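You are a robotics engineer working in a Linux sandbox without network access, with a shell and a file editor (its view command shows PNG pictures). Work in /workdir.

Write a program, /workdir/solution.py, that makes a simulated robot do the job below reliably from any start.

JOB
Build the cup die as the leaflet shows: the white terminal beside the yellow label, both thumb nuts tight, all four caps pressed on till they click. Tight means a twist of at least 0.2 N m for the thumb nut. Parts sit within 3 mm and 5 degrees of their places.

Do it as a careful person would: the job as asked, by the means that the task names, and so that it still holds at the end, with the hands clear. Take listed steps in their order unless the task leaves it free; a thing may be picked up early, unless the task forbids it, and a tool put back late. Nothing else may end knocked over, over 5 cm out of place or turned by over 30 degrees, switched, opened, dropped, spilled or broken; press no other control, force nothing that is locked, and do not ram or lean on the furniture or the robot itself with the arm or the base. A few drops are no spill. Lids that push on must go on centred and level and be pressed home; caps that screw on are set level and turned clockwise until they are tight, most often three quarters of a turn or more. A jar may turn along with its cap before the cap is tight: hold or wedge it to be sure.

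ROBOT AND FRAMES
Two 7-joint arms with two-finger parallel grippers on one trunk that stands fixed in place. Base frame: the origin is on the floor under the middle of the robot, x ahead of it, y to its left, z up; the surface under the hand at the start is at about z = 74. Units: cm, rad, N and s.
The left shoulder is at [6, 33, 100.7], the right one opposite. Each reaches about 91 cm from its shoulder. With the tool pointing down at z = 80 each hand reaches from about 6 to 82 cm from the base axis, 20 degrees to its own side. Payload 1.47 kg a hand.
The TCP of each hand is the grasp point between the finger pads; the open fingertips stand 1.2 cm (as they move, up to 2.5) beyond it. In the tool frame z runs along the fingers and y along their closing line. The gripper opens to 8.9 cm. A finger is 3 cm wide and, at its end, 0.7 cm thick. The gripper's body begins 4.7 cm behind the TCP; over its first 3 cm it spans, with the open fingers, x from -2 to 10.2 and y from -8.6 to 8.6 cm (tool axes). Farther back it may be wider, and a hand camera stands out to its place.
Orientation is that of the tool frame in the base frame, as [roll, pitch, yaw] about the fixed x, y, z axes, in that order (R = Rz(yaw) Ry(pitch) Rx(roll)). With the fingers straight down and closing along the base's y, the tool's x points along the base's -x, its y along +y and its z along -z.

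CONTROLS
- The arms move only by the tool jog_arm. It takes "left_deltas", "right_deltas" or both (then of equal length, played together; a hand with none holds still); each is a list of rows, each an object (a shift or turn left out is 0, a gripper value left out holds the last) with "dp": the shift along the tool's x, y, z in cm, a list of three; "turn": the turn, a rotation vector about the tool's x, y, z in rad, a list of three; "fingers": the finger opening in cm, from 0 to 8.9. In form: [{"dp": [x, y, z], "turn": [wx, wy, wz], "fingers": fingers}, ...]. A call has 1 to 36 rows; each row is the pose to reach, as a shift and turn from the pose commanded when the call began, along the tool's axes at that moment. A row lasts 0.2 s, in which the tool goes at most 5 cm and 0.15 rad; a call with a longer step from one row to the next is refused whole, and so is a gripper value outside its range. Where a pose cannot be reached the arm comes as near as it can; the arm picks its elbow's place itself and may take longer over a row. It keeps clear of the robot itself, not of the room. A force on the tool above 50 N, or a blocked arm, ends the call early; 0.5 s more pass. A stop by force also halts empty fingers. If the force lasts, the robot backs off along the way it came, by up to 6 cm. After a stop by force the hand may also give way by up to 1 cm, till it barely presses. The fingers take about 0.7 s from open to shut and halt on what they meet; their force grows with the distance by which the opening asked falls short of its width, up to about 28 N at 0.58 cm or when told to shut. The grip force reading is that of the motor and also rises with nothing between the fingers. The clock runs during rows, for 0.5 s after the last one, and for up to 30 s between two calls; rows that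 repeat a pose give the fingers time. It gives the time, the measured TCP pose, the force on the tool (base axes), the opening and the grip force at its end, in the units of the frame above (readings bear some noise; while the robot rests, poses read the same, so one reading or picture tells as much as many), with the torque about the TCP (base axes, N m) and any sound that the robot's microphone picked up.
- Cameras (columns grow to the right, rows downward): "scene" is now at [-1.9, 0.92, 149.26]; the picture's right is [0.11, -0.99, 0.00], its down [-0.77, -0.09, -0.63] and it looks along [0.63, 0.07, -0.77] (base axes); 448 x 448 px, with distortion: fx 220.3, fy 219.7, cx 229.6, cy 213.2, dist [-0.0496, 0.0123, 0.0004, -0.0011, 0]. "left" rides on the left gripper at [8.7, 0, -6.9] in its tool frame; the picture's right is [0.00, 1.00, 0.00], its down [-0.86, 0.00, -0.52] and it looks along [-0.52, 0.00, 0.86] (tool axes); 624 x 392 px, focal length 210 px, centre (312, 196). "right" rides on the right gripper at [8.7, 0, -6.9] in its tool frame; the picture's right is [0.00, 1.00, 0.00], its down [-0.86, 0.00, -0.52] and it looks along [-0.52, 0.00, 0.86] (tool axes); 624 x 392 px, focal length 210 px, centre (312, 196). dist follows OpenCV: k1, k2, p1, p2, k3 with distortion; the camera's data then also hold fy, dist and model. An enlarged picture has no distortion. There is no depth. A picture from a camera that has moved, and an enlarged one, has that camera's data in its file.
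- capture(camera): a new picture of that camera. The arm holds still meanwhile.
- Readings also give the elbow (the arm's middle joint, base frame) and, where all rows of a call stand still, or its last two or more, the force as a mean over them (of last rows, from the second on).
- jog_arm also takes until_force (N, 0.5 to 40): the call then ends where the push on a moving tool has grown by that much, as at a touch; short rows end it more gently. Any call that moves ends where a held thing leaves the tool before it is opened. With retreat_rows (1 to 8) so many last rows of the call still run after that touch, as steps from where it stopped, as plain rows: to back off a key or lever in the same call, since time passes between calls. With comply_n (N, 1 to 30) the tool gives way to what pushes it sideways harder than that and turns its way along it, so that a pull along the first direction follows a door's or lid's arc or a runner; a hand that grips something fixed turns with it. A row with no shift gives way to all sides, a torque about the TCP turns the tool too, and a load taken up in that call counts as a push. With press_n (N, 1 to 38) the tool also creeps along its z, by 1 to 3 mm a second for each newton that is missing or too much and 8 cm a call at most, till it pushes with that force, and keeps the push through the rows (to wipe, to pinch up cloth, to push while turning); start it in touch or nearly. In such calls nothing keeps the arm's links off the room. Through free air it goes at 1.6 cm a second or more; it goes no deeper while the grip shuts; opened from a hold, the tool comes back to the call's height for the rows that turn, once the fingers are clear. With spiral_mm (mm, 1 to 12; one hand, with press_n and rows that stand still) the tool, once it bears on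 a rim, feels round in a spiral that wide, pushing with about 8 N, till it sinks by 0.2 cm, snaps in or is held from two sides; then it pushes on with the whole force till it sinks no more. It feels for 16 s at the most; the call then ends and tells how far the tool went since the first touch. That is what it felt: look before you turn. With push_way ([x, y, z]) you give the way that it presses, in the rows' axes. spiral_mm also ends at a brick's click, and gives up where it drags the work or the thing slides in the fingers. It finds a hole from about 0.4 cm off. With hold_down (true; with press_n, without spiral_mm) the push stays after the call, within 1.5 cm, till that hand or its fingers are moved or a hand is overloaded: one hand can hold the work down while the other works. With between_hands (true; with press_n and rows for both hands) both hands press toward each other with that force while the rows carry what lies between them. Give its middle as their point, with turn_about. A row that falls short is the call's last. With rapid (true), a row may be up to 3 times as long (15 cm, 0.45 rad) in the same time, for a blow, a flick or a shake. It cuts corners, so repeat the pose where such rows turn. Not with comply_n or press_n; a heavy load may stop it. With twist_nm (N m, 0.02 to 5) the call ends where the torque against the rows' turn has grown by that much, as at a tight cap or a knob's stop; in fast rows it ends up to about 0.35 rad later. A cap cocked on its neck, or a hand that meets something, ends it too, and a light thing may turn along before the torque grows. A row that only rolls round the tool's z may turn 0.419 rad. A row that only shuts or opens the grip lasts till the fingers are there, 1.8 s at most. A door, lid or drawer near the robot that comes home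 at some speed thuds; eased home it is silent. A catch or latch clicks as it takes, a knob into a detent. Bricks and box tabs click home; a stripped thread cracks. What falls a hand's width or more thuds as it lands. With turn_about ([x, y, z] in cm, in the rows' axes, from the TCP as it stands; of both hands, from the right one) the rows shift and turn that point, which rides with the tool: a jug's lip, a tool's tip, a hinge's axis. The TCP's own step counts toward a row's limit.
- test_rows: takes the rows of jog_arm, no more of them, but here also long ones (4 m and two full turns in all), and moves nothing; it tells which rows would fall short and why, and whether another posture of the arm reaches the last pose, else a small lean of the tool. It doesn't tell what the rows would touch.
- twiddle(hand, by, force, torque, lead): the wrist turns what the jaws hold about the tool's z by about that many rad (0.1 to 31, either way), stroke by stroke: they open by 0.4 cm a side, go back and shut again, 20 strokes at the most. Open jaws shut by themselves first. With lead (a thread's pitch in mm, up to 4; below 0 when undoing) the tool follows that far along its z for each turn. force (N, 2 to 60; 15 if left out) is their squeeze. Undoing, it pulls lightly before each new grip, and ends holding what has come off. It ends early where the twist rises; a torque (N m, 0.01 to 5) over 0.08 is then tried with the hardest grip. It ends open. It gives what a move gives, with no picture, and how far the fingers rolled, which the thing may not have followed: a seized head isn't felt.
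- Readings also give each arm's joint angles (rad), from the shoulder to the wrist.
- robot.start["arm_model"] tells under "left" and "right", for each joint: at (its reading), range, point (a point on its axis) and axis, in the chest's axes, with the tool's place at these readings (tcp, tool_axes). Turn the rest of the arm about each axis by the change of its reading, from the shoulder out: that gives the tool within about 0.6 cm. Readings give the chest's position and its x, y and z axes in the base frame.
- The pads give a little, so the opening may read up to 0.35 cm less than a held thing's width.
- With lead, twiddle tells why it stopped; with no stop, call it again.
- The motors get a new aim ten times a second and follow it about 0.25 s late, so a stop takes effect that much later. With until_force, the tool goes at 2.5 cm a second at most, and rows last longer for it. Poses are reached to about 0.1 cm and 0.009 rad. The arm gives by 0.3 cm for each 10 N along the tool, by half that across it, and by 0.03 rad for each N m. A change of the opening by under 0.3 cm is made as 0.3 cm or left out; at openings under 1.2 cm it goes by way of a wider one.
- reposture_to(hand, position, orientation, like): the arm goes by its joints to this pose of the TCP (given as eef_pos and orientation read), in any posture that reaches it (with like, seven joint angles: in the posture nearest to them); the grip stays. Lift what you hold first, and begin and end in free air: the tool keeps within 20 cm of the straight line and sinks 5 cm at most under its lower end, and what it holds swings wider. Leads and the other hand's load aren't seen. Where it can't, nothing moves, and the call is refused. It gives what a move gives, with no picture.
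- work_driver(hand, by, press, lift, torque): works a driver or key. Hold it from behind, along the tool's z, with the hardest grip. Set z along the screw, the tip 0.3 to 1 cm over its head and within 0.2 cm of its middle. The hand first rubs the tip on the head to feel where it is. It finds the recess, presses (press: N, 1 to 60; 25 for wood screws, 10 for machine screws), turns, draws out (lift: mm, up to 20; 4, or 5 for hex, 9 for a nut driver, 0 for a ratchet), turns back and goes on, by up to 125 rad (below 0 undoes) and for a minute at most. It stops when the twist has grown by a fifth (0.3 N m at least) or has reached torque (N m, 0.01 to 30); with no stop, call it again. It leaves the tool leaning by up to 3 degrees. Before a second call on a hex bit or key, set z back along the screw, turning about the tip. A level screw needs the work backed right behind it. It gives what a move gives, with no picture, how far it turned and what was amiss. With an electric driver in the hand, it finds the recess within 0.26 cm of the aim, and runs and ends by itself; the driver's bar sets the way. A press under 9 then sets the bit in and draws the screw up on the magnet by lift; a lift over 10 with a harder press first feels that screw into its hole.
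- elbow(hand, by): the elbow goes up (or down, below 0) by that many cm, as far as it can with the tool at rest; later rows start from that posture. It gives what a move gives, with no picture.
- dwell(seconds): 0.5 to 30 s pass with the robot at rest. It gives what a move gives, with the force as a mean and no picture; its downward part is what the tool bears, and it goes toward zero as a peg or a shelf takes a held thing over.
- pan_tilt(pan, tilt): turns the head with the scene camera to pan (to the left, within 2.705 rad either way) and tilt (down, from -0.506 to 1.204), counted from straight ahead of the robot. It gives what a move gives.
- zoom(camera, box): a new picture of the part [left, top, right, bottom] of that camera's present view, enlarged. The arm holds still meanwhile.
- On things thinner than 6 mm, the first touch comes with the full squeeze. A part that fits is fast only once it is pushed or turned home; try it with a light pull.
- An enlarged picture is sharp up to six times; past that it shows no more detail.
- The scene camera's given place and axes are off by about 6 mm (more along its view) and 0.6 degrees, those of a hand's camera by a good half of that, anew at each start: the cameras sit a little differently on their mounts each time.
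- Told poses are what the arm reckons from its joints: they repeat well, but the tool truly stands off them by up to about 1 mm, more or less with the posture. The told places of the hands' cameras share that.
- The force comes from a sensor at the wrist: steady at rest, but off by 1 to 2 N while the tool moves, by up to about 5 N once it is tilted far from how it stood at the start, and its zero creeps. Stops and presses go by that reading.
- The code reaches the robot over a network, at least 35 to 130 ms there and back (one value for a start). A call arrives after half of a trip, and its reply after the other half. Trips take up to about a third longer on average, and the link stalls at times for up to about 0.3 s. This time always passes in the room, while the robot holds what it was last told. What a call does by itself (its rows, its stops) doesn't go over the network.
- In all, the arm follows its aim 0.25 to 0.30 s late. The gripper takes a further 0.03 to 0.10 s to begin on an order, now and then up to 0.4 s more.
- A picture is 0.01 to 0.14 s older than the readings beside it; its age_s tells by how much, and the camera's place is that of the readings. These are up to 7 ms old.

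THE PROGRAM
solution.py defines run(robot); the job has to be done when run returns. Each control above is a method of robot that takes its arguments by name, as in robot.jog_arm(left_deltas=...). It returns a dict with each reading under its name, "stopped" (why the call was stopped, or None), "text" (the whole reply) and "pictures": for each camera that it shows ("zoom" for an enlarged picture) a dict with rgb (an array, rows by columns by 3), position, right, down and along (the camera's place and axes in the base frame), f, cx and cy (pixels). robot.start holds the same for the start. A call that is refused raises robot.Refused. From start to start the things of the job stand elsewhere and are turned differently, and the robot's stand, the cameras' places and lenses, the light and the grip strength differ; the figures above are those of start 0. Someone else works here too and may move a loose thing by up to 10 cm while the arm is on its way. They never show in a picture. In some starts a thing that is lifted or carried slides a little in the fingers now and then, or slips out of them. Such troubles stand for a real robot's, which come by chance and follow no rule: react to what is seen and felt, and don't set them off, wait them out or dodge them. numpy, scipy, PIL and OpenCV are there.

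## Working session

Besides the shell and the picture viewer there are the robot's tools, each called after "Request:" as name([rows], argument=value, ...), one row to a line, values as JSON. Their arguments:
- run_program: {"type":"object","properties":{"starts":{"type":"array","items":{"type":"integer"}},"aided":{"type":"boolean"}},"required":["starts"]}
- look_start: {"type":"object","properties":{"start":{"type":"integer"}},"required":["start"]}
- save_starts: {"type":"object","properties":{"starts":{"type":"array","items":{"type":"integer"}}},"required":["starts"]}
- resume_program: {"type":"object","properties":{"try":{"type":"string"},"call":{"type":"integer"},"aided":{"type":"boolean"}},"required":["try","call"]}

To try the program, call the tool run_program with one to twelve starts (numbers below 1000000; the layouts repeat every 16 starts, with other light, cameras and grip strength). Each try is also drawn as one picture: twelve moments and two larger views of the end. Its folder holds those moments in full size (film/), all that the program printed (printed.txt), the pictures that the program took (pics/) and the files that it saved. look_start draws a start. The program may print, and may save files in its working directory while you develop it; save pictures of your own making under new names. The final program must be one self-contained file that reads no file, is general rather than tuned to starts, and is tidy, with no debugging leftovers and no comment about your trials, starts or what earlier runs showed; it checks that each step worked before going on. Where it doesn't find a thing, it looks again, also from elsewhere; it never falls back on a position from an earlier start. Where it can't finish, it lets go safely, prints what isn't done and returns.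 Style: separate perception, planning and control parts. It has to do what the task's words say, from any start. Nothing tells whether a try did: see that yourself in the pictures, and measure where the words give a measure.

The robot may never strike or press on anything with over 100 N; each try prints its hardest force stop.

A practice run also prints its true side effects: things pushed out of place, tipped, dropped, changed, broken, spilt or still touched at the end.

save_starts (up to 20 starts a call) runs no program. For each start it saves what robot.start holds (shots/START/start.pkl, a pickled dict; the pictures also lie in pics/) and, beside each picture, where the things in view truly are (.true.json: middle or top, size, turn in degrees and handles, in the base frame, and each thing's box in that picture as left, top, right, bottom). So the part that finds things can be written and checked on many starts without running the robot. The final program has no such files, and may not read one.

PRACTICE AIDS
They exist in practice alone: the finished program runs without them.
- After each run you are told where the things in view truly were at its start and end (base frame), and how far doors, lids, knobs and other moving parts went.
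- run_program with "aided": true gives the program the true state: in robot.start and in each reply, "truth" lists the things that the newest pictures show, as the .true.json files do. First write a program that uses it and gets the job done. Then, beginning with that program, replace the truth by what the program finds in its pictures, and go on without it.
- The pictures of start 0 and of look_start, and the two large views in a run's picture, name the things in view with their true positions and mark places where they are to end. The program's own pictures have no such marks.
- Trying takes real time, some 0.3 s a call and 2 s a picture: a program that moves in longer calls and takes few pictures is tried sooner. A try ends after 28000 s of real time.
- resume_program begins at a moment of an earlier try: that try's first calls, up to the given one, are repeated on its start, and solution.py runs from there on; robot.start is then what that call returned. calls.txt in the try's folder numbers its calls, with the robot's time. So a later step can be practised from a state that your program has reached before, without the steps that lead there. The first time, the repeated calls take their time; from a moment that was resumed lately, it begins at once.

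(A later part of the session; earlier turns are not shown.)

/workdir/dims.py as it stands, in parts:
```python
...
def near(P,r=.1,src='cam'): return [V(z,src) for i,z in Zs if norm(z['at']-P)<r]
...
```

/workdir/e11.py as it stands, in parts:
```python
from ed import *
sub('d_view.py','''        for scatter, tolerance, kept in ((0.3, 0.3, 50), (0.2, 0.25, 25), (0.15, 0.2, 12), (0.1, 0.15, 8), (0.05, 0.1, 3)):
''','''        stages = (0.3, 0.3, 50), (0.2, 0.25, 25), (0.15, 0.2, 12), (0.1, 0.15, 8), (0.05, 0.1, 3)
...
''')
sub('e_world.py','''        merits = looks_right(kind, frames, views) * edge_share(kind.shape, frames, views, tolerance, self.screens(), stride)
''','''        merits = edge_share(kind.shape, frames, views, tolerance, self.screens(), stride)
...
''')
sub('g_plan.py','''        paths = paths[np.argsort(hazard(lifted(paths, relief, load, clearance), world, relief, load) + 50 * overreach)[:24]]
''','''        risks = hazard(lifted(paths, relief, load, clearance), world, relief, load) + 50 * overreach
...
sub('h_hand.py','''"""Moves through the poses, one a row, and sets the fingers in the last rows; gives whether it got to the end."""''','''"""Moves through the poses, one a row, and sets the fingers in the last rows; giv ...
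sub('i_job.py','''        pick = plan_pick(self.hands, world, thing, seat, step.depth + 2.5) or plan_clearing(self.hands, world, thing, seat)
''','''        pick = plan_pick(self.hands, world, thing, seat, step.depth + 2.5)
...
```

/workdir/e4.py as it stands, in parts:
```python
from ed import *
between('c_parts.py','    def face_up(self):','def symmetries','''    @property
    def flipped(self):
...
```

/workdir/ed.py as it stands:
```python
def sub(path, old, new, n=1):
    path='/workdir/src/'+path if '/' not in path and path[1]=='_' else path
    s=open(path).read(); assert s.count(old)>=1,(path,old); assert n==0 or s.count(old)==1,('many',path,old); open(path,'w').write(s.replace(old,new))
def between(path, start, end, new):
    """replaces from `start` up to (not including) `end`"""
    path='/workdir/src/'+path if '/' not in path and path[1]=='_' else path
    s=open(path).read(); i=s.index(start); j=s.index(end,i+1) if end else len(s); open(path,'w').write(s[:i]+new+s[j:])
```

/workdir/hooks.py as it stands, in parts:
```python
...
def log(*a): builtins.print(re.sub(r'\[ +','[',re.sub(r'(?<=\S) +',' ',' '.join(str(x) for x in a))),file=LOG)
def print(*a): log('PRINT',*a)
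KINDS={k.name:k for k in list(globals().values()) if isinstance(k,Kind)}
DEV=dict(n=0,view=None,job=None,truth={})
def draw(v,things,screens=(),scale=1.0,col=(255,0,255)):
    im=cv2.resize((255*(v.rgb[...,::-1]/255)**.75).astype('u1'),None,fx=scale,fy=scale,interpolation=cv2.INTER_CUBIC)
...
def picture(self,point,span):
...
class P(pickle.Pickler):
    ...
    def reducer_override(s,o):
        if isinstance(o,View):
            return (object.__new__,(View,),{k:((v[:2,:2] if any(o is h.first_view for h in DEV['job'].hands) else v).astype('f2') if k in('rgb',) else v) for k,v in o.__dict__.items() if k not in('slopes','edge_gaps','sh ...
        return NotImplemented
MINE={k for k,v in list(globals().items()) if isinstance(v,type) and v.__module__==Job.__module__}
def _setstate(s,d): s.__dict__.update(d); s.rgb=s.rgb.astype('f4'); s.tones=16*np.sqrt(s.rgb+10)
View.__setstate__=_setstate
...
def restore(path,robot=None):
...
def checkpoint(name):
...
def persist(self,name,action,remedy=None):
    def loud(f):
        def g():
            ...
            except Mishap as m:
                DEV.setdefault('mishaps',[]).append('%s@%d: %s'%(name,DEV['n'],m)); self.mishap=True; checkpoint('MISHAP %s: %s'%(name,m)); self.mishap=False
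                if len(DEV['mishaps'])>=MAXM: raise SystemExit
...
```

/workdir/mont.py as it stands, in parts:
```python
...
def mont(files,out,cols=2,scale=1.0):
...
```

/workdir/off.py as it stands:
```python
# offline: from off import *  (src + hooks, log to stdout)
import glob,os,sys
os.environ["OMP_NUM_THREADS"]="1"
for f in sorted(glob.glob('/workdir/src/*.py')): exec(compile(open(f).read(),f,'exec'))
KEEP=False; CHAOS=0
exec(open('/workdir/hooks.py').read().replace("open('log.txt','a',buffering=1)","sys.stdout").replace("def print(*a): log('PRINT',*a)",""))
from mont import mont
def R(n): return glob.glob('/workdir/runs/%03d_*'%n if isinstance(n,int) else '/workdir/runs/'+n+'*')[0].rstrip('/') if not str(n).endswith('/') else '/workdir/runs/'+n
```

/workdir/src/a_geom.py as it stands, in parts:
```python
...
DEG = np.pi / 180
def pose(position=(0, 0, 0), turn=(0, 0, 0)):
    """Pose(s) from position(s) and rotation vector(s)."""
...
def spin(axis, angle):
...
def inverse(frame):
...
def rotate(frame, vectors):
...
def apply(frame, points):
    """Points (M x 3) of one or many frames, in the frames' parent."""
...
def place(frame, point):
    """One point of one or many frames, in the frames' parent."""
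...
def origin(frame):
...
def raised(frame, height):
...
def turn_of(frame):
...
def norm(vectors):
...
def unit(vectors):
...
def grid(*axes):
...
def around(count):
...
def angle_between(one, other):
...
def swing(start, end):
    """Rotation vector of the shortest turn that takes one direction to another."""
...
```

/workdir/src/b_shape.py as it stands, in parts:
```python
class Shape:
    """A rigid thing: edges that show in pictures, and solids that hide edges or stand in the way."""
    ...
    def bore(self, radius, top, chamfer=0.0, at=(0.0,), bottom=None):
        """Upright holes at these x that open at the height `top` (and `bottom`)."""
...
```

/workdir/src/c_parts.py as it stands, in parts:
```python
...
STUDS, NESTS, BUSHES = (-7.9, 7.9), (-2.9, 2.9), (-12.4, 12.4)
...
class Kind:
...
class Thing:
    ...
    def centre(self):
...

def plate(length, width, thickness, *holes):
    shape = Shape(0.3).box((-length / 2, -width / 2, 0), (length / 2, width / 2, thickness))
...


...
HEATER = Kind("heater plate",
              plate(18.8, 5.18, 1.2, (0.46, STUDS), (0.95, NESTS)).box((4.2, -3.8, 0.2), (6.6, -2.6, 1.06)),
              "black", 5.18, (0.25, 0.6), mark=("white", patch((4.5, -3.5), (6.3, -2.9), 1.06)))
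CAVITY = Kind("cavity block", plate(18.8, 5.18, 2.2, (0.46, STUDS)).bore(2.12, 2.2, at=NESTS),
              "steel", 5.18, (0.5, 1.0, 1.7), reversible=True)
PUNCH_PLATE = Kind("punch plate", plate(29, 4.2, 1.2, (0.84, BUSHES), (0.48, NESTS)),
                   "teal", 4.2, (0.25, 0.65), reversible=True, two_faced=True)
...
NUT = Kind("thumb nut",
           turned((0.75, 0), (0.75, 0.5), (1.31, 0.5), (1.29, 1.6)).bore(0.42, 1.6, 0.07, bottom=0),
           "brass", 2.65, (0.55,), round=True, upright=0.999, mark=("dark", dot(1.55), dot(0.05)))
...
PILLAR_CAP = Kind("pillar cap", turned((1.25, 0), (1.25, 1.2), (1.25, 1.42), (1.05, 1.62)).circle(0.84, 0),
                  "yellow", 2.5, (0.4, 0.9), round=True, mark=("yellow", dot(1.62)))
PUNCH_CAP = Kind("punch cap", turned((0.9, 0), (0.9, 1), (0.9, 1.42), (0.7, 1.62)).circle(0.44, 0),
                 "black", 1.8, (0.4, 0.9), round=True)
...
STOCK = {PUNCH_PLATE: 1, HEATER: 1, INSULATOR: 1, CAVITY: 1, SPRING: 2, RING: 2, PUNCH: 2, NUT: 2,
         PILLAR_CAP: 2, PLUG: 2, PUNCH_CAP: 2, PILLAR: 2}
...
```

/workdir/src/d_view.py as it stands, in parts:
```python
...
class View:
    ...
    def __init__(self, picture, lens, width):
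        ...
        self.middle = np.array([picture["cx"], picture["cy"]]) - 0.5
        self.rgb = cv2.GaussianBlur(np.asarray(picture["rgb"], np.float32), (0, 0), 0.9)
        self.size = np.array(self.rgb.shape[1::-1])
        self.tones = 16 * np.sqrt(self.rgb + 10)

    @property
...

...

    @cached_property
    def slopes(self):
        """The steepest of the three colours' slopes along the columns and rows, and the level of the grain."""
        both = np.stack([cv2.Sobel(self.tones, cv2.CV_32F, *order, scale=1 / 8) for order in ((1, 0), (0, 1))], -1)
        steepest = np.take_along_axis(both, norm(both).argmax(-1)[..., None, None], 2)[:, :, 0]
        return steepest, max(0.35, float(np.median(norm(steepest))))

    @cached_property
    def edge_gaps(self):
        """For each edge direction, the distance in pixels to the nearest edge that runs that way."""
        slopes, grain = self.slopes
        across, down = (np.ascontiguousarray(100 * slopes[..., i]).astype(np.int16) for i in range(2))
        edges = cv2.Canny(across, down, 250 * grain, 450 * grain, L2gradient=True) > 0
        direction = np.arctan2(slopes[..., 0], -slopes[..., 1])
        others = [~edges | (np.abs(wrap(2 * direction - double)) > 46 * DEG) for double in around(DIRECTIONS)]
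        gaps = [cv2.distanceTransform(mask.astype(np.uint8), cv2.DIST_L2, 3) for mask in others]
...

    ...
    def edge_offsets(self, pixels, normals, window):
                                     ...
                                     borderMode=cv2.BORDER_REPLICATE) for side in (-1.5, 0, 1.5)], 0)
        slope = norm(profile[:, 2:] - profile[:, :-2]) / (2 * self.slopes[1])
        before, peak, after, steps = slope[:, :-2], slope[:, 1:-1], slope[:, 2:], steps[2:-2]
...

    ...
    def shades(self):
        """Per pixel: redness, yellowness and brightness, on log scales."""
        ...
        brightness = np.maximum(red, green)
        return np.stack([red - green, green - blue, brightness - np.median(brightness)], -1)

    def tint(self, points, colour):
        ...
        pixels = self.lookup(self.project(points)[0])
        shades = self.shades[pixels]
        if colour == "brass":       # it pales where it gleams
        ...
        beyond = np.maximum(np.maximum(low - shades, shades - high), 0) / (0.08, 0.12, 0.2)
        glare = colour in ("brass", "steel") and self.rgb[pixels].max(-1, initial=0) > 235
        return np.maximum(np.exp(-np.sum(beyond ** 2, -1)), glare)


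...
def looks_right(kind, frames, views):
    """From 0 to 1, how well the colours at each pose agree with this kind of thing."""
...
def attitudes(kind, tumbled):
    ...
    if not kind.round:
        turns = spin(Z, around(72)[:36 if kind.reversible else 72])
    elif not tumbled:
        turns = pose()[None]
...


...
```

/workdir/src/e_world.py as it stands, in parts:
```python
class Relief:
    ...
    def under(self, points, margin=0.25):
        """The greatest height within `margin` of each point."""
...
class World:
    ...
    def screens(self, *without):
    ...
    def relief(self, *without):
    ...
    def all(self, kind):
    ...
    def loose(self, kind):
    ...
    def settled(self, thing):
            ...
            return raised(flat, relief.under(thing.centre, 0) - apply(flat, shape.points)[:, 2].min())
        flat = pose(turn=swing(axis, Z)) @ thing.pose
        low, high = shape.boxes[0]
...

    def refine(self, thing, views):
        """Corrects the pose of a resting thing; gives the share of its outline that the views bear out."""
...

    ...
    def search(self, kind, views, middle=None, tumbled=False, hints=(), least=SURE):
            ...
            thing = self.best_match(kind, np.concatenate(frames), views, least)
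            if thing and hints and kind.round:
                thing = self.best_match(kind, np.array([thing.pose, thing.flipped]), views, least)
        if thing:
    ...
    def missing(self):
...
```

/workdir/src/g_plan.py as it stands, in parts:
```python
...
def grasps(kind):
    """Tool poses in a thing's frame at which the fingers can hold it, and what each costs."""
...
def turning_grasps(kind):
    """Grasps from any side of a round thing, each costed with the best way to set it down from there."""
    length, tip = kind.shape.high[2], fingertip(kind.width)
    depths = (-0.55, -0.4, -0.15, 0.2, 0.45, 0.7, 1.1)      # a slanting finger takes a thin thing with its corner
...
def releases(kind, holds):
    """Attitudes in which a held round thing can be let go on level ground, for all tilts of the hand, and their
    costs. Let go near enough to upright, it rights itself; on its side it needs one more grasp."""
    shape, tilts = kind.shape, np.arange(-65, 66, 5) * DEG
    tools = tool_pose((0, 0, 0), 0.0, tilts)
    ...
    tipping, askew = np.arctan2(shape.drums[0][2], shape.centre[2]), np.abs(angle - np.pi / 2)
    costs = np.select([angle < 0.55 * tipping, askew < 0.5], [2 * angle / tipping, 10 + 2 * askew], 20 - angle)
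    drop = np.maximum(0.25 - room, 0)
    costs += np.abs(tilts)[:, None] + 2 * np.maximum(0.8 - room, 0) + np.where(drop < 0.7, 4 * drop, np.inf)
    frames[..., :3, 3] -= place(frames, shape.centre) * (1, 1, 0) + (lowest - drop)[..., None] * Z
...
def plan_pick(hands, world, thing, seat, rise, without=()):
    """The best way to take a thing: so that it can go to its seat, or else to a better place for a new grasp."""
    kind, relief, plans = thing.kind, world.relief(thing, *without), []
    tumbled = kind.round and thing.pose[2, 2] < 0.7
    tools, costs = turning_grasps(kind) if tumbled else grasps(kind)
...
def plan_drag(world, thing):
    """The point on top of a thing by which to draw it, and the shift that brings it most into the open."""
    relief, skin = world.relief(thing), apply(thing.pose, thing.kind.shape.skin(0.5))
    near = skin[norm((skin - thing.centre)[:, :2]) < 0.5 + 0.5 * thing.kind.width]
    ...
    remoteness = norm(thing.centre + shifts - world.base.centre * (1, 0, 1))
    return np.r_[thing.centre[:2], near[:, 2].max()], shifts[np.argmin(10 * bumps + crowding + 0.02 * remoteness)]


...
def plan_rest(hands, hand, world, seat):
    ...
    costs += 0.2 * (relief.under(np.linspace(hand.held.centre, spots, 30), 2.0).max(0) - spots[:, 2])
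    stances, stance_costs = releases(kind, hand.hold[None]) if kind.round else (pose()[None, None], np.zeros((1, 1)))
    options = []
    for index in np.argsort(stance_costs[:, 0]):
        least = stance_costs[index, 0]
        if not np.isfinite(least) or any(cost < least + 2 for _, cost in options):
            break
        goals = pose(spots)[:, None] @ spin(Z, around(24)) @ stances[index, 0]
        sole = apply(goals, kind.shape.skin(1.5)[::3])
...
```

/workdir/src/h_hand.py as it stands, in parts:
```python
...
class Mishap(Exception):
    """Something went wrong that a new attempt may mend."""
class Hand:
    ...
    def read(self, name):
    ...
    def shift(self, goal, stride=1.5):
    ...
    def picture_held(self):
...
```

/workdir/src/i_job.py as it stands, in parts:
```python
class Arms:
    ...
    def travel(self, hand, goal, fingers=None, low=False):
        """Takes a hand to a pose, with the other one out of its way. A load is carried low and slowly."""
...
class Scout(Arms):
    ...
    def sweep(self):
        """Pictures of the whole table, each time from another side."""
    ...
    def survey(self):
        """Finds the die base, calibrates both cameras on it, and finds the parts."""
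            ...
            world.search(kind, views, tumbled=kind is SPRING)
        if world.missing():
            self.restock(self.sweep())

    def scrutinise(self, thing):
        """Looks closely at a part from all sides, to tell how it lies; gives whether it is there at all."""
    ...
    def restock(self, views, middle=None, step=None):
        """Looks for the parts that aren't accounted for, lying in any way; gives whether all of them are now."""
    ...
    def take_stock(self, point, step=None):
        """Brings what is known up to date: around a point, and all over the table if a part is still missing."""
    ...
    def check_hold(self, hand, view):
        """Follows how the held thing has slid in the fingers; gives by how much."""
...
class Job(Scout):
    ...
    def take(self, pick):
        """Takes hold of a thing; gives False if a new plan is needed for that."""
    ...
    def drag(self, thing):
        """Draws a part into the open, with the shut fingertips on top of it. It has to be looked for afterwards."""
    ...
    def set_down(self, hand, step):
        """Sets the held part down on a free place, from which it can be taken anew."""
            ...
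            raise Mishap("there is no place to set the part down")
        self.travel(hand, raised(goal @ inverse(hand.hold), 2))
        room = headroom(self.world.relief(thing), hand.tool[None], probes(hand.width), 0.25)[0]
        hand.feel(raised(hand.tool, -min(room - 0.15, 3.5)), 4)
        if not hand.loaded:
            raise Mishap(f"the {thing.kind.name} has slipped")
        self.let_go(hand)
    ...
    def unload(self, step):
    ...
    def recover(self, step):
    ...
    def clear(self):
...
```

```bash
cd /workdir && python - <<'E'
from ed import *
sub('g_plan.py','''    costs = np.select([angle < 0.55 * tipping, askew < 0.5], [2 * angle / tipping, 10 + 2 * askew], 20 - angle)
''','''    costs = np.select([angle < 0.55 * tipping, askew < 0.5], [2 * angle / tipping, 10 + 2 * askew], 20 - angle)
    costs += 25 * np.clip(angle - np.pi / 2 - 0.1, 0, 0.4)      # short of its side, it rocks back on to its head
''')
E
python t40.py | grep inverted | grep -v "plug\|ring"; cat t30.py
```

```text
pillar cap inverted tot 15.4 pick tilt -20 room 0.11 rel tilt 65 angle 95 cost 13.2 drop 0.13
pillar cap inverted tot 15.8 pick tilt -20 room 0.37 rel tilt 65 angle 95 cost 13.1 drop 0.11
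pillar cap inverted tot 15.9 pick tilt -20 room 0.23 rel tilt 65 angle 95 cost 13.4 drop 0.17
pillar cap inverted tot 16.3 pick tilt -20 room 0.26 rel tilt 65 angle 95 cost 13.9 drop 0.26
punch cap inverted tot 17.6 pick tilt -20 room 0.07 rel tilt 65 angle 95 cost 15.4 drop 0.49
punch cap inverted tot 18.0 pick tilt -20 room 0.33 rel tilt 65 angle 95 cost 15.3 drop 0.47
punch cap inverted tot 18.1 pick tilt -20 room 0.19 rel tilt 65 angle 95 cost 15.7 drop 0.53
punch cap inverted tot 18.6 pick tilt -20 room 0.22 rel tilt 65 angle 95 cost 16.2 drop 0.61
thumb nut inverted tot 20.4 pick tilt -10 room 0.13 rel tilt 65 angle 105 cost 17.9 drop 0.17
thumb nut inverted tot 21.0 pick tilt -10 room 0.18 rel tilt 65 angle 105 cost 18.6 drop 0.29
thumb nut inverted tot 21.2 pick tilt -10 room 0.19 rel tilt 65 angle 105 cost 18.9 drop 0.33
thumb nut inverted tot 21.5 pick tilt -10 room 0.20 rel tilt 65 angle 105 cost 19.1 drop 0.37
cup punch inverted tot 13.1 pick tilt -30 room 0.97 rel tilt 60 angle 90 cost 11.0 drop -0.01
cup punch inverted tot 13.1 pick tilt -30 room 0.84 rel tilt 60 angle 90 cost 11.0 drop -0.01
cup punch inverted tot 13.1 pick tilt -30 room 0.62 rel tilt 60 angle 90 cost 11.0 drop -0.01
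cup punch inverted tot 13.1 pick tilt -40 room 1.19 rel tilt 50 angle 90 cost 10.9 drop -0.01
"""planning only: regrasp chains from a given dropped pose"""
from off import *
import off; off.LOG=open('/dev/null','w')
def cks(run):
    out={}
    for l in open('runs/%s/log.txt'%run):
        m=re.match(r'=== (?!MISHAP)(.*) \(checkpoint (\d+)',l)
        if m: out.setdefault(m[1],'runs/%s/ck/%03d.pkl'%(run,int(m[2])))
    return out
def chain(job,step,thing,verbose=False,most=5):
    W=mend(job).world; seat=W.seat(step); note=[]
    for n in range(most):
        t=time.time(); pick=plan_pick(job.hands,W,thing,seat,step.depth+2.5)
        if pick is None: return note+['nopick']
        h=pick.hand
        if verbose: print(' pick',h.side,'cost %.1f'%pick.cost,pick.direct,lh(pick.tool),'%.1fs'%(time.time()-t))
        if pick.direct: return note+['direct']
        for o in job.hands: o.parked=o is not h
        h.tool=pick.tool; h.held=thing; h.hold=centred(inverse(pick.tool)@thing.pose,thing.kind); t=time.time()
        goal=plan_rest(job.hands,h,W,seat); h.held=None
        if goal is None: return note+['norest']
        h.tool=goal@inverse(h.hold); thing.pose=goal; thing.pose=W.settled(thing); thing.face_up(); W.rests.append(thing.centre)
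        note.append('%s%.0f'%(h.side[0],angle_between(thing.pose[:3,2],Z)/DEG))
        if verbose: print(' rest',thing.centre,thing.pose[:3,2],lh(h.tool),'%.1fs'%(time.time()-t))
    return note+['LOOP']
if __name__=='__main__':
    job=restore(cks('027_start71')['left guide pillar']); DEV['job']=job; W=job.world
    step=[s for s in job.steps if s.name=='left guide pillar'][0]
    thing=min(W.loose(PILLAR),key=lambda t:norm(t.centre-origin(W.seat(step))))
    thing.pose=pose((66.5,1,76))@spin(Z,80*DEG)@spin(Y,90*DEG)@pose(-PILLAR.shape.centre)
    print(chain(job,step,thing,True))
```

```bash
cd /workdir && python - <<'E'
from ed import *
# memory
sub('d_view.py','''        self.rgb = cv2.GaussianBlur(np.asarray(picture["rgb"], np.float32), (0, 0), 0.9)
        self.size = np.array(self.rgb.shape[1::-1])
        self.tones = 16 * np.sqrt(self.rgb + 10)
''','''        self.tones = 16 * np.sqrt(cv2.GaussianBlur(np.asarray(picture["rgb"], np.float32), (0, 0), 0.9) + 10)
        self.size = np.array(self.tones.shape[1::-1])

    @property
    def rgb(self):
        return (self.tones / 16) ** 2 - 10
''')
between('d_view.py','''    @cached_property
    def slopes''','''        across, down = (np.asc''','''    def slopes(self):
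        """The steepest of the three colours' slopes along the columns and rows."""
        both = np.stack([cv2.Sobel(self.tones, cv2.CV_32F, *order, scale=1 / 8) for order in ((1, 0), (0, 1))], -1)
        return np.take_along_axis(both, norm(both).argmax(-1)[..., None, None], 2)[:, :, 0]

    @cached_property
    def grain(self):
        return max(0.35, float(np.median(norm(self.slopes()))))

    @cached_property
    def edge_gaps(self):
        """For each edge direction, the distance in pixels to the nearest edge that runs that way."""
        slopes = self.slopes()
''')
sub('d_view.py','250 * grain, 450 * grain','250 * self.grain, 450 * self.grain')
sub('d_view.py','(2 * self.slopes[1])','(2 * self.grain)')
sub('d_view.py','''        return np.stack([red - green, green - blue, brightness - np.median(brightness)], -1)
''','''        return np.stack([red - green, green - blue, brightness - np.median(brightness)], -1).astype(np.float16)

    @cached_property
    def glare(self):
        return self.rgb.max(-1) > 235
''')
sub('d_view.py','shades = self.shades[pixels]','shades = self.shades[pixels].astype(np.float32)')
sub('d_view.py','''        glare = colour in ("brass", "steel") and self.rgb[pixels].max(-1, initial=0) > 235
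        return np.maximum(np.exp(-np.sum(beyond ** 2, -1)), glare)''','''        return np.maximum(np.exp(-np.sum(beyond ** 2, -1)), colour in ("brass", "steel") and self.glare[pixels])''')
sub('i_job.py','''        if world.missing():
            self.restock(self.sweep())
''','''        views.clear()
        if world.missing():
            self.restock(self.sweep())
''')
# plates in any stance
sub('c_parts.py','''def plate(length, width''','''def stances(kind):
    """Poses in which a plate rests over the origin: right way up, on either end, upside down, on either edge."""
    low, high = kind.shape.boxes[0]
    turns = pose(turn=np.pi / 2 * np.array([0 * Y, Y, -Y, 2 * X, X, -X]))
    return raised(turns @ pose(-(low + high) / 2), np.abs(turns[:, 2, :3]) @ (high - low) / 2)


def plate(length, width''')
sub('c_parts.py','''CAVITY = Kind("cavity block", plate(18.8, 5.18, 2.2, (0.46, STUDS)).bore(2.12, 2.2, at=NESTS),
''','''CAVITY = Kind("cavity block",
              plate(18.8, 5.18, 2.2, (0.46, STUDS)).bore(2.12, 2.2, at=NESTS).bore(0.93, 0, at=NESTS),
''')
between('e_world.py','''        flat = pose(turn=swing(axis, Z)) @ thing.pose''','''    def refine''','''        stance = max(stances(thing.kind), key=lambda stance: stance[2, :3] @ thing.pose[2, :3])
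        block, size = thing.pose @ inverse(stance), np.abs(stance[:3, :3]) @ np.ptp(shape.boxes[0], axis=0)
        flat = pose(turn=swing(block[:3, 2], Z)) @ block
        sole = rotate(flat, grid(*(np.arange(0.1 - side / 2, side / 2, 0.25) for side in size[:2]), [0]))
        middle = place(block, size[2] * Z)
        heights = relief.under(middle + sole, 0)
        height, *slope = linprog([1, 0, 0], -np.c_[np.ones(len(sole)), sole[:, :2]], -heights, bounds=(None, None)).x
        leaning = pose(turn=swing(Z, unit(Z - (*slope, 0)))) @ pose(turn=turn_of(flat))
        return pose((*(middle - size[2] * leaning[:3, 2])[:2], height)) @ leaning @ stance

''')
E
python - <<'E'
import re
s=open('/workdir/hooks.py').read()
s=s.replace("""{k:((v[:2,:2] if any(o is h.first_view for h in DEV['job'].hands) else v).astype('f2') if k in('rgb',) else v) for k,v in o.__dict__.items() if k not in('slopes','edge_gaps','shades','tones')})""","""dict({k:v for k,v in o.__dict__.items() if k not in('glare','edge_gaps','shades','tones')},rgb=(o.rgb[:2,:2] if any(o is h.first_view for h in DEV['job'].hands) else o.rgb).astype('f2')))""")
s=s.replace("""def _setstate(s,d): s.__dict__.update(d); s.rgb=s.rgb.astype('f4'); s.tones=16*np.sqrt(s.rgb+10)""","""def _setstate(s,d): s.tones=16*np.sqrt(d.pop('rgb').astype('f4')+10); s.__dict__.update(d)""")
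open('/workdir/hooks.py','w').write(s)
E
cat > t41.py <<'E'
from off import *
import off; off.LOG=open('/dev/null','w')
ims=[]
for first in (335,346,368,379,406,487,514,541,622):
    ds=[restore(f) for f in ['runs/031_start110/o/%03d.pkl'%n for n in range(first,first+10)] if os.path.exists(f)]
    views=[d['view'] for d in ds]; W=ds[-1]['job'].world
    nxt=[f for f in sorted(glob.glob('runs/031_start110/ck/*.pkl')) if int(f[-7:-4])>=first+8][0]
    W=restore(nxt).world
    if not W.all(CAVITY): continue
    t=W.all(CAVITY)[0]; out=[]
    for f in (t.pose,t.flipped):
        u=replace(t,pose=f); W.things[W.things.index(t)]=u; s=W.refine(u,views); W.things[W.things.index(u)]=t
        out.append('lean %.0f share %.2f colour %.2f'%(angle_between(u.pose[:3,2],Z)/DEG,s,looks_right(CAVITY,u.pose[None],views)[0]))
    builtins.print(first,len(views),t.centre,out)
    if first in (346,379): ims+=[draw(v,[t],W.screens()) for v in views[1:4]]
mont(ims,'v/a.png',3,1)
E
python t41.py
```

```text
335 5 [63.28 18.38 76.34] ['lean 0 share 0.72 colour 0.99', 'lean 180 share 0.67 colour 0.99']
346 5 [63.28 18.38 76.34] ['lean 1 share 0.82 colour 0.99', 'lean 179 share 0.74 colour 0.98']
368 5 [59.31 10.23 77.42] ['lean 154 share 0.77 colour 1.00', 'lean 20 share 0.60 colour 1.00']
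379 5 [59.31 10.23 77.42] ['lean 153 share 0.84 colour 1.00', 'lean 26 share 0.64 colour 1.00']
406 5 [60.12 12.41 77.22] ['lean 162 share 0.86 colour 0.99', 'lean 20 share 0.66 colour 1.00']
487 5 [60.63 16.65 77.16] ['lean 162 share 0.83 colour 0.99', 'lean 18 share 0.64 colour 1.00']
514 5 [61.43 18.58 76.47] ['lean 180 share 0.72 colour 1.00', 'lean 1 share 0.54 colour 1.00']
541 5 [64.94 19.75 76.47] ['lean 179 share 0.73 colour 0.98', 'lean 1 share 0.54 colour 1.00']
622 5 [67.51 20.63 76.52] ['lean 180 share 0.71 colour 0.99', 'lean 0 share 0.53 colour 1.00']
```

View /workdir/v/a.png

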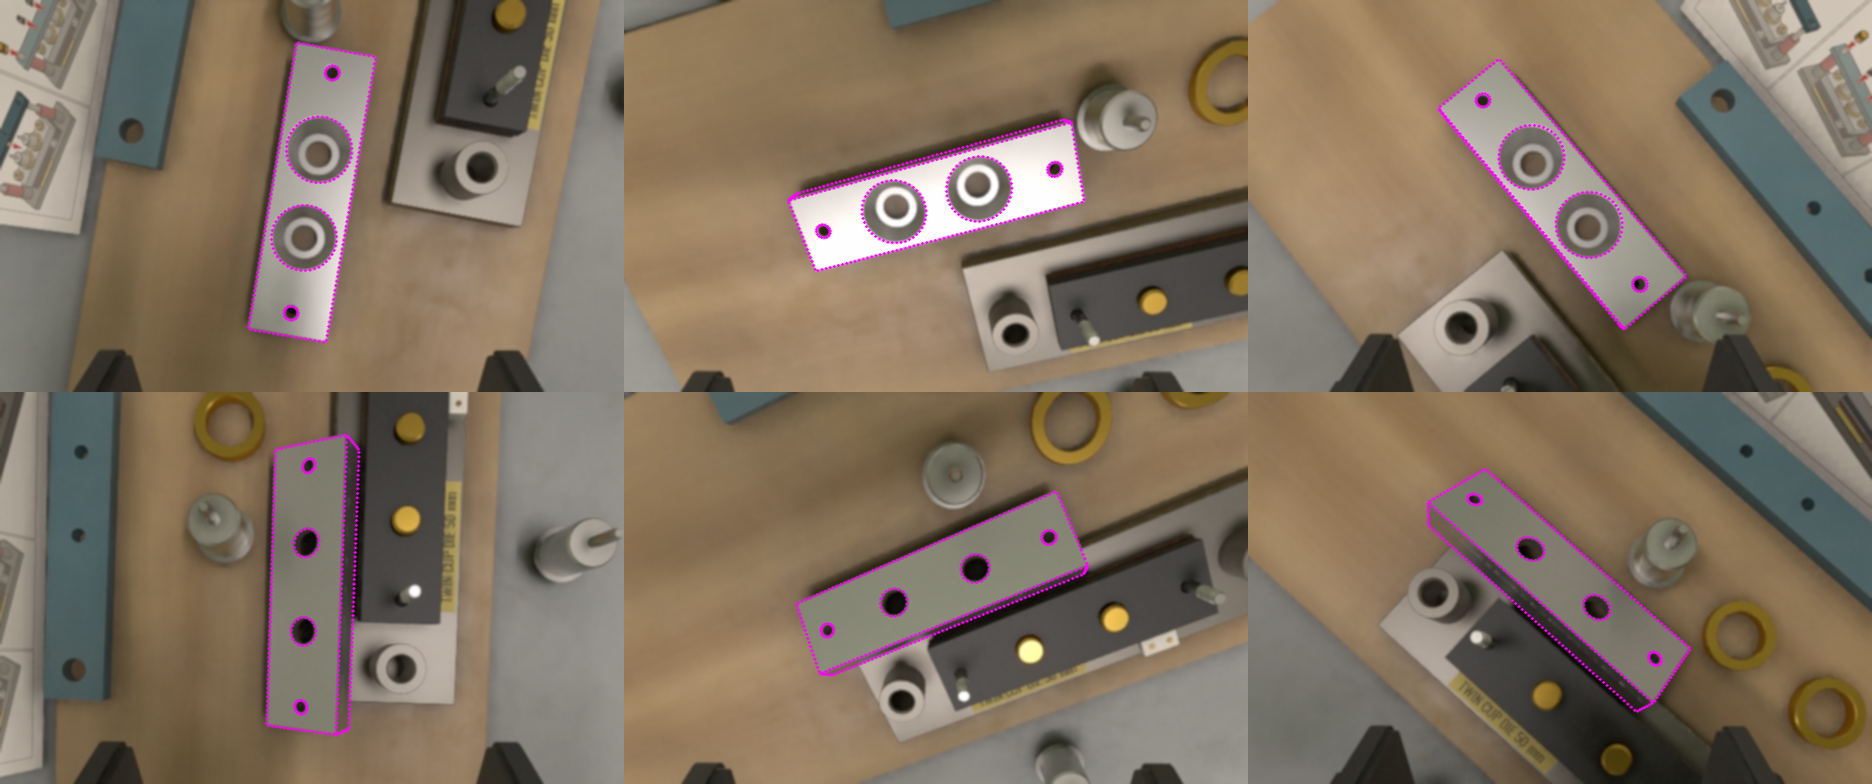

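```bash
cd /workdir && python - <<'E'
from ed import *
sub('e_world.py',"            if thing and hints and kind.round:\n","            if thing and hints and not kind.two_faced:\n")
sub('d_view.py','''        turns = spin(Z, around(72)[:36 if kind.reversible else 72])
''','''        faces = stances(kind)[[0, 4] if kind.two_faced else [0, 3, 4, 5]] if tumbled else pose()[None]
        turns = (spin(Z, around(72)[:36 if kind.reversible else 72])[:, None] @ faces).reshape(-1, 4, 4)
''')
sub('g_plan.py','''    """Grasps from any side of a round thing, each costed with the best way to set it down from there."""
''','''    """Grasps of a thing that isn't the right way up, each costed with the best way to set it down from there."""
    if not kind.round:
        tools, costs = grasps(kind)
        tools = stances(kind)[3] @ tools
        return tools, costs + releases(kind, inverse(tools))[1].min(0)
''')
sub('g_plan.py','''    """Attitudes in which a held round thing can be let go on level ground, for all tilts of the hand, and their
    costs. Let go near enough to upright, it rights itself; on its side it needs one more grasp."""
''','''    """Attitudes in which a held thing can be let go on level ground, and their costs. Near enough to upright, a
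    round thing rights itself. On its side, or as a plate on its end, a thing needs one more grasp."""
    if not kind.round:
        frames = np.repeat(stances(kind)[:4, None], len(holds), 1)
        return frames, np.where((frames @ inverse(holds))[..., 2, 2] < -0.55, np.c_[[0, 11, 11, 20]], np.inf)
''')
sub('g_plan.py',"tumbled = kind.round and thing.pose[2, 2] < 0.7","tumbled = thing.pose[2, 2] < (0.7 if kind.round else -0.5)")
sub('g_plan.py',"    stances, stance_costs = releases(kind, hand.hold[None]) if kind.round else (pose()[None, None], np.zeros((1, 1)))\n","    frames, frame_costs = releases(kind, hand.hold[None])\n")
sub('g_plan.py',"np.argsort(stance_costs[:, 0])","np.argsort(frame_costs[:, 0])")
sub('g_plan.py',"least = stance_costs[index, 0]","least = frame_costs[index, 0]")
sub('g_plan.py',"@ stances[index, 0]","@ frames[index, 0]")
sub('g_plan.py','''    return np.r_[thing.centre[:2], near[:, 2].max()], shifts[np.argmin(10 * bumps + crowding + 0.02 * remoteness)]
''','''    toppling = shifts @ thing.pose[:3, 2] * (not thing.kind.round and abs(thing.pose[2, 2]) < 0.3)
    costs = 10 * bumps + crowding + 0.02 * remoteness + 0.3 * toppling
    return np.r_[thing.centre[:2], near[:, 2].max()], shifts[costs.argmin()]
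''')
sub('g_plan.py','''    """The point on top of a thing by which to draw it, and the shift that brings it most into the open."""
''','''    """The point on top of a thing by which to draw it, and the shift that brings it most into the open. A plate
    on its edge is tipped on to its back."""
''')
E
cat > t42.py <<'E'
from t30 import *
for ck in (387,414,495,522,549,630):
    job=restore('runs/031_start110/ck/%03d.pkl'%ck); DEV['job']=job; W=job.world; step=[s for s in job.steps if s.name=='cavity block'][0]
    thing=W.loose(CAVITY)[0]; builtins.print(ck,thing.centre,chain(job,step,thing,ck in(387,630)))
E
sed -i 's/print(/builtins.print(/; s/builtins.builtins/builtins/' t30.py; python t42.py
```

```text
 pick left cost 19.0 False p[60.75 11.3  80.32] head 101 tilt 40 1.2s
 rest [64.   24.   84.64] [0.26 0.97 0.  ] p[63.16 20.87 85.69] head 75 tilt -45 1.7s
 pick left cost 6.9 False p[64.53 25.97 85.69] head -105 tilt -45 0.6s
 rest [66.   28.   76.34] [-0.  0.  1.] p[65.48 27.09 78.38] head -120 tilt 45 1.7s
 pick left cost 0.2 True p[66.38 28.65 77.98] head -120 tilt -0 2.2s
387 [59.31 10.23 77.42] ['l90', 'l0', 'direct']
414 [60.12 12.41 77.22] ['l90', 'l0', 'direct']
495 [60.63 16.65 77.16] ['l90', 'l0', 'direct']
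522 [61.43 18.58 76.47] ['l90', 'l0', 'direct']
549 [64.94 19.75 76.47] ['l90', 'l0', 'direct']
 pick left cost 18.0 False p[67.48 21.68 78.56] head 90 tilt 45 2.8s
 rest [64.   24.   84.64] [0.26 0.97 0.  ] p[63.47 22.03 85.69] head 75 tilt -45 1.8s
 pick left cost 6.9 False p[64.53 25.97 85.69] head -105 tilt -45 0.6s
 rest [66.   28.   76.34] [ 0. -0.  1.] p[65.48 27.09 78.38] head -120 tilt 45 1.6s
 pick left cost 0.2 True p[66.38 28.65 77.98] head -120 tilt -0 2.2s
630 [67.51 20.63 76.52] ['l90', 'l0', 'direct']
```

```bash
cd /workdir && python - <<'E'
from ed import *
sub('i_job.py','''        self.travel(hand, raised(goal @ inverse(hand.hold), 2))
''','''        self.travel(hand, raised(goal @ inverse(hand.hold), 2))
        if not thing.kind.round and abs(goal[2, 2]) < 0.5:      # a plate on its end has to stand true
            self.check_hold(hand, hand.picture_held())
            hand.shift(raised(goal @ inverse(hand.hold), 2))
''')
E
cat > b4.py <<'E'

def recast(kind,T,name,**k):
    """the same thing in another frame: points_new = T points_old"""
    s=Shape(kind.shape.pitch); o=kind.shape; s.points=apply(T,o.points); s.tangents=rotate(T,o.tangents); s.depths=0*o.depths
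    for lo,hi in o.boxes:
        a,b=apply(T,[lo,hi]); s.boxes.append((np.minimum(a,b),np.maximum(a,b)))
    h=T[2,3]; s.drums=[(x,h-z1,r1,h-z0,r0) for x,z0,r0,z1,r1 in o.drums[::-1]]
    if abs(T[2,2])>.5: s.bores=o.bores
    new=replace(kind,name=name,shape=s,mark=kind.mark and (kind.mark[0],*[apply(T,p) for p in kind.mark[1:]]),**k); KINDS[name]=new
    if kind is HEATER:
        tools,costs=grasps(new); costs[origin(tools)[:,0]>2]=np.inf
    return new
def become(thing,kind,T): thing.kind,thing.pose=kind,thing.pose@inverse(T)
def settle(job,step,kind,until,most=5):
    W=job.world; n=0
    for _ in range(most+4):
        if not W.loose(kind): raise Mishap('lost')
        thing=min(W.loose(kind),key=lambda t:norm(t.centre-job.focus))
        pick=plan_pick(job.hands,W,thing,W.seat(step),step.depth+2.5)
        if pick is None:
            job.drag(thing); job.recover(step); log('TEST dragged'); continue
        if until(thing):
            if job.scrutinise(thing):
                thing=min(W.loose(kind),key=lambda t:norm(t.centre-job.focus))
                if until(thing): return thing,n
            continue
        if job.take(pick): job.set_down(pick.hand,step); n+=1
    raise Mishap('no end')
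def body(job):
    job.survey(); W=job.world; rnd=np.random.default_rng(int(time.time()*1000)%2**31)
    plan=[(HEATER,'flip'),(CAVITY,'flip'),(NUT,'flip'),(PILLAR_CAP,'flip'),(PUNCH_CAP,'flip'),([HEATER,CAVITY][rnd.integers(2)],'edge')]
    for kind,how in plan:
        step=[s for s in job.steps if s.kind is kind][0]; h=kind.shape.high[2]; W.rests.clear()
        F=pose(h*Z,np.pi*X); other=recast(kind,F,kind.name+' flipped',**({'levels':(.3,)} if kind is NUT else {}))
        thing=W.loose(kind)[0]; job.focus=thing.centre; now=[other,F]; checkpoint('TEST %s %s'%(kind.name,how))
        try:
            become(thing,other,F)
            if how=='flip': thing,n=settle(job,step,other,lambda t:t.pose[2,2]>.9)
            else:
                thing,n=settle(job,step,other,lambda t:abs(t.pose[2,0])>.9); become(thing,kind,inverse(F))
                E=pose((0,-h/2,2.59),-np.pi/2*X); E=pose((0,0,2.59))@spin(X,-np.pi/2)@pose(-h/2*Z)
                other=recast(kind,E,kind.name+' edge',width=h,levels=(2.,3.),reversible=False); become(thing,other,E)
                thing,n=settle(job,step,other,lambda t:t.pose[2,2]>.9)
            log('TEST upset in',n); W.things.remove(thing); job.focus=thing.centre; W.rests.clear(); checkpoint('TEST upset')
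            job.take_stock(job.focus,step)
            thing=min(W.loose(kind),key=lambda t:norm(t.centre-job.focus)); seen=thing.pose[2,:3].round(1)
            thing,m=settle(job,step,kind,lambda t:t.pose[2,2]>.9)
            builtins.print(kind.name,how,'upset in',n,'seen',seen,'righted in',m)
        except Mishap as m:
            builtins.print(kind.name,how,'MISHAP',m,'@',DEV['n']); checkpoint('MISHAP %s'%m)
            try:
                job.unload(step)
                for t in [t for t in W.things if t.kind not in STOCK and t.loose]: W.things.remove(t)
                job.take_stock(job.focus,step)
            except Mishap as m: builtins.print('and',m)
    job.clear()
E
python mk.py - b4.py keep && cat > t43.py <<'E'
from t30 import *
exec(open('b4.py').read())
job=restore(cks('031_start110')['insulating plate']); DEV['job']=job; W=job.world
for kind in (HEATER,CAVITY,NUT,PILLAR_CAP,PUNCH_CAP):
    step=[s for s in job.steps if s.kind is kind][0]; h=kind.shape.high[2]; F=pose(h*Z,np.pi*X); other=recast(kind,F,kind.name+' flipped',**({'levels':(.3,)} if kind is NUT else {}))
    t=W.loose(kind)[0]; become(t,other,F); W.rests.clear(); a=chain(job,step,t); become(t,kind,inverse(F)); W.rests.clear(); b=chain(job,step,t); builtins.print(kind.name,a,b)
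    if not kind.round:
        t.pose=pose((45,25,74))@stances(kind)[1]; E=pose((0,0,2.59))@spin(X,-np.pi/2)@pose(-h/2*Z); other=recast(kind,E,kind.name+' edge',width=h,levels=(2.,3.),reversible=False); become(t,other,E)
        builtins.print(other.shape.boxes,chain(job,step,t,most=2)); become(t,kind,inverse(E)); builtins.print(t.pose[2,:3],chain(job,step,t),plan_drag(W,t),t.pose[:3,2]); W.things.remove(t)
E
python t43.py
```

```text
heater plate ['l90', 'l0', 'direct'] ['l90', 'l0', 'direct']
[(array([-9.4, -0.6,  0. ]), array([9.4 , 0.6 , 5.18])), (array([ 4.2 , -0.4 ,  5.19]), array([6.6 , 0.46, 6.39]))] ['l0', 'direct']
[ 0. -1.  0.] ['nopick'] (array([60.  , 24.  , 80.42]), array([-1.53, -3.7 ,  0.  ])) [0.87 0.5  0.  ]
cavity block ['l90', 'l0', 'direct'] ['l90', 'l0', 'direct']
[(array([-9.4, -1.1,  0. ]), array([9.4 , 1.1 , 5.18]))] ['l0', 'direct']
[ 0. -1.  0.] ['nopick'] (array([64.  , 24.  , 80.42]), array([-3.7 , -1.53,  0.  ])) [0.87 0.5  0.  ]
thumb nut ['l89', 'l0', 'direct'] ['l91', 'l0', 'direct']
pillar cap ['r90', 'r0', 'direct'] ['r90', 'r0', 'direct']
punch cap ['r90', 'r0', 'direct'] ['r90', 'r0', 'direct']
```

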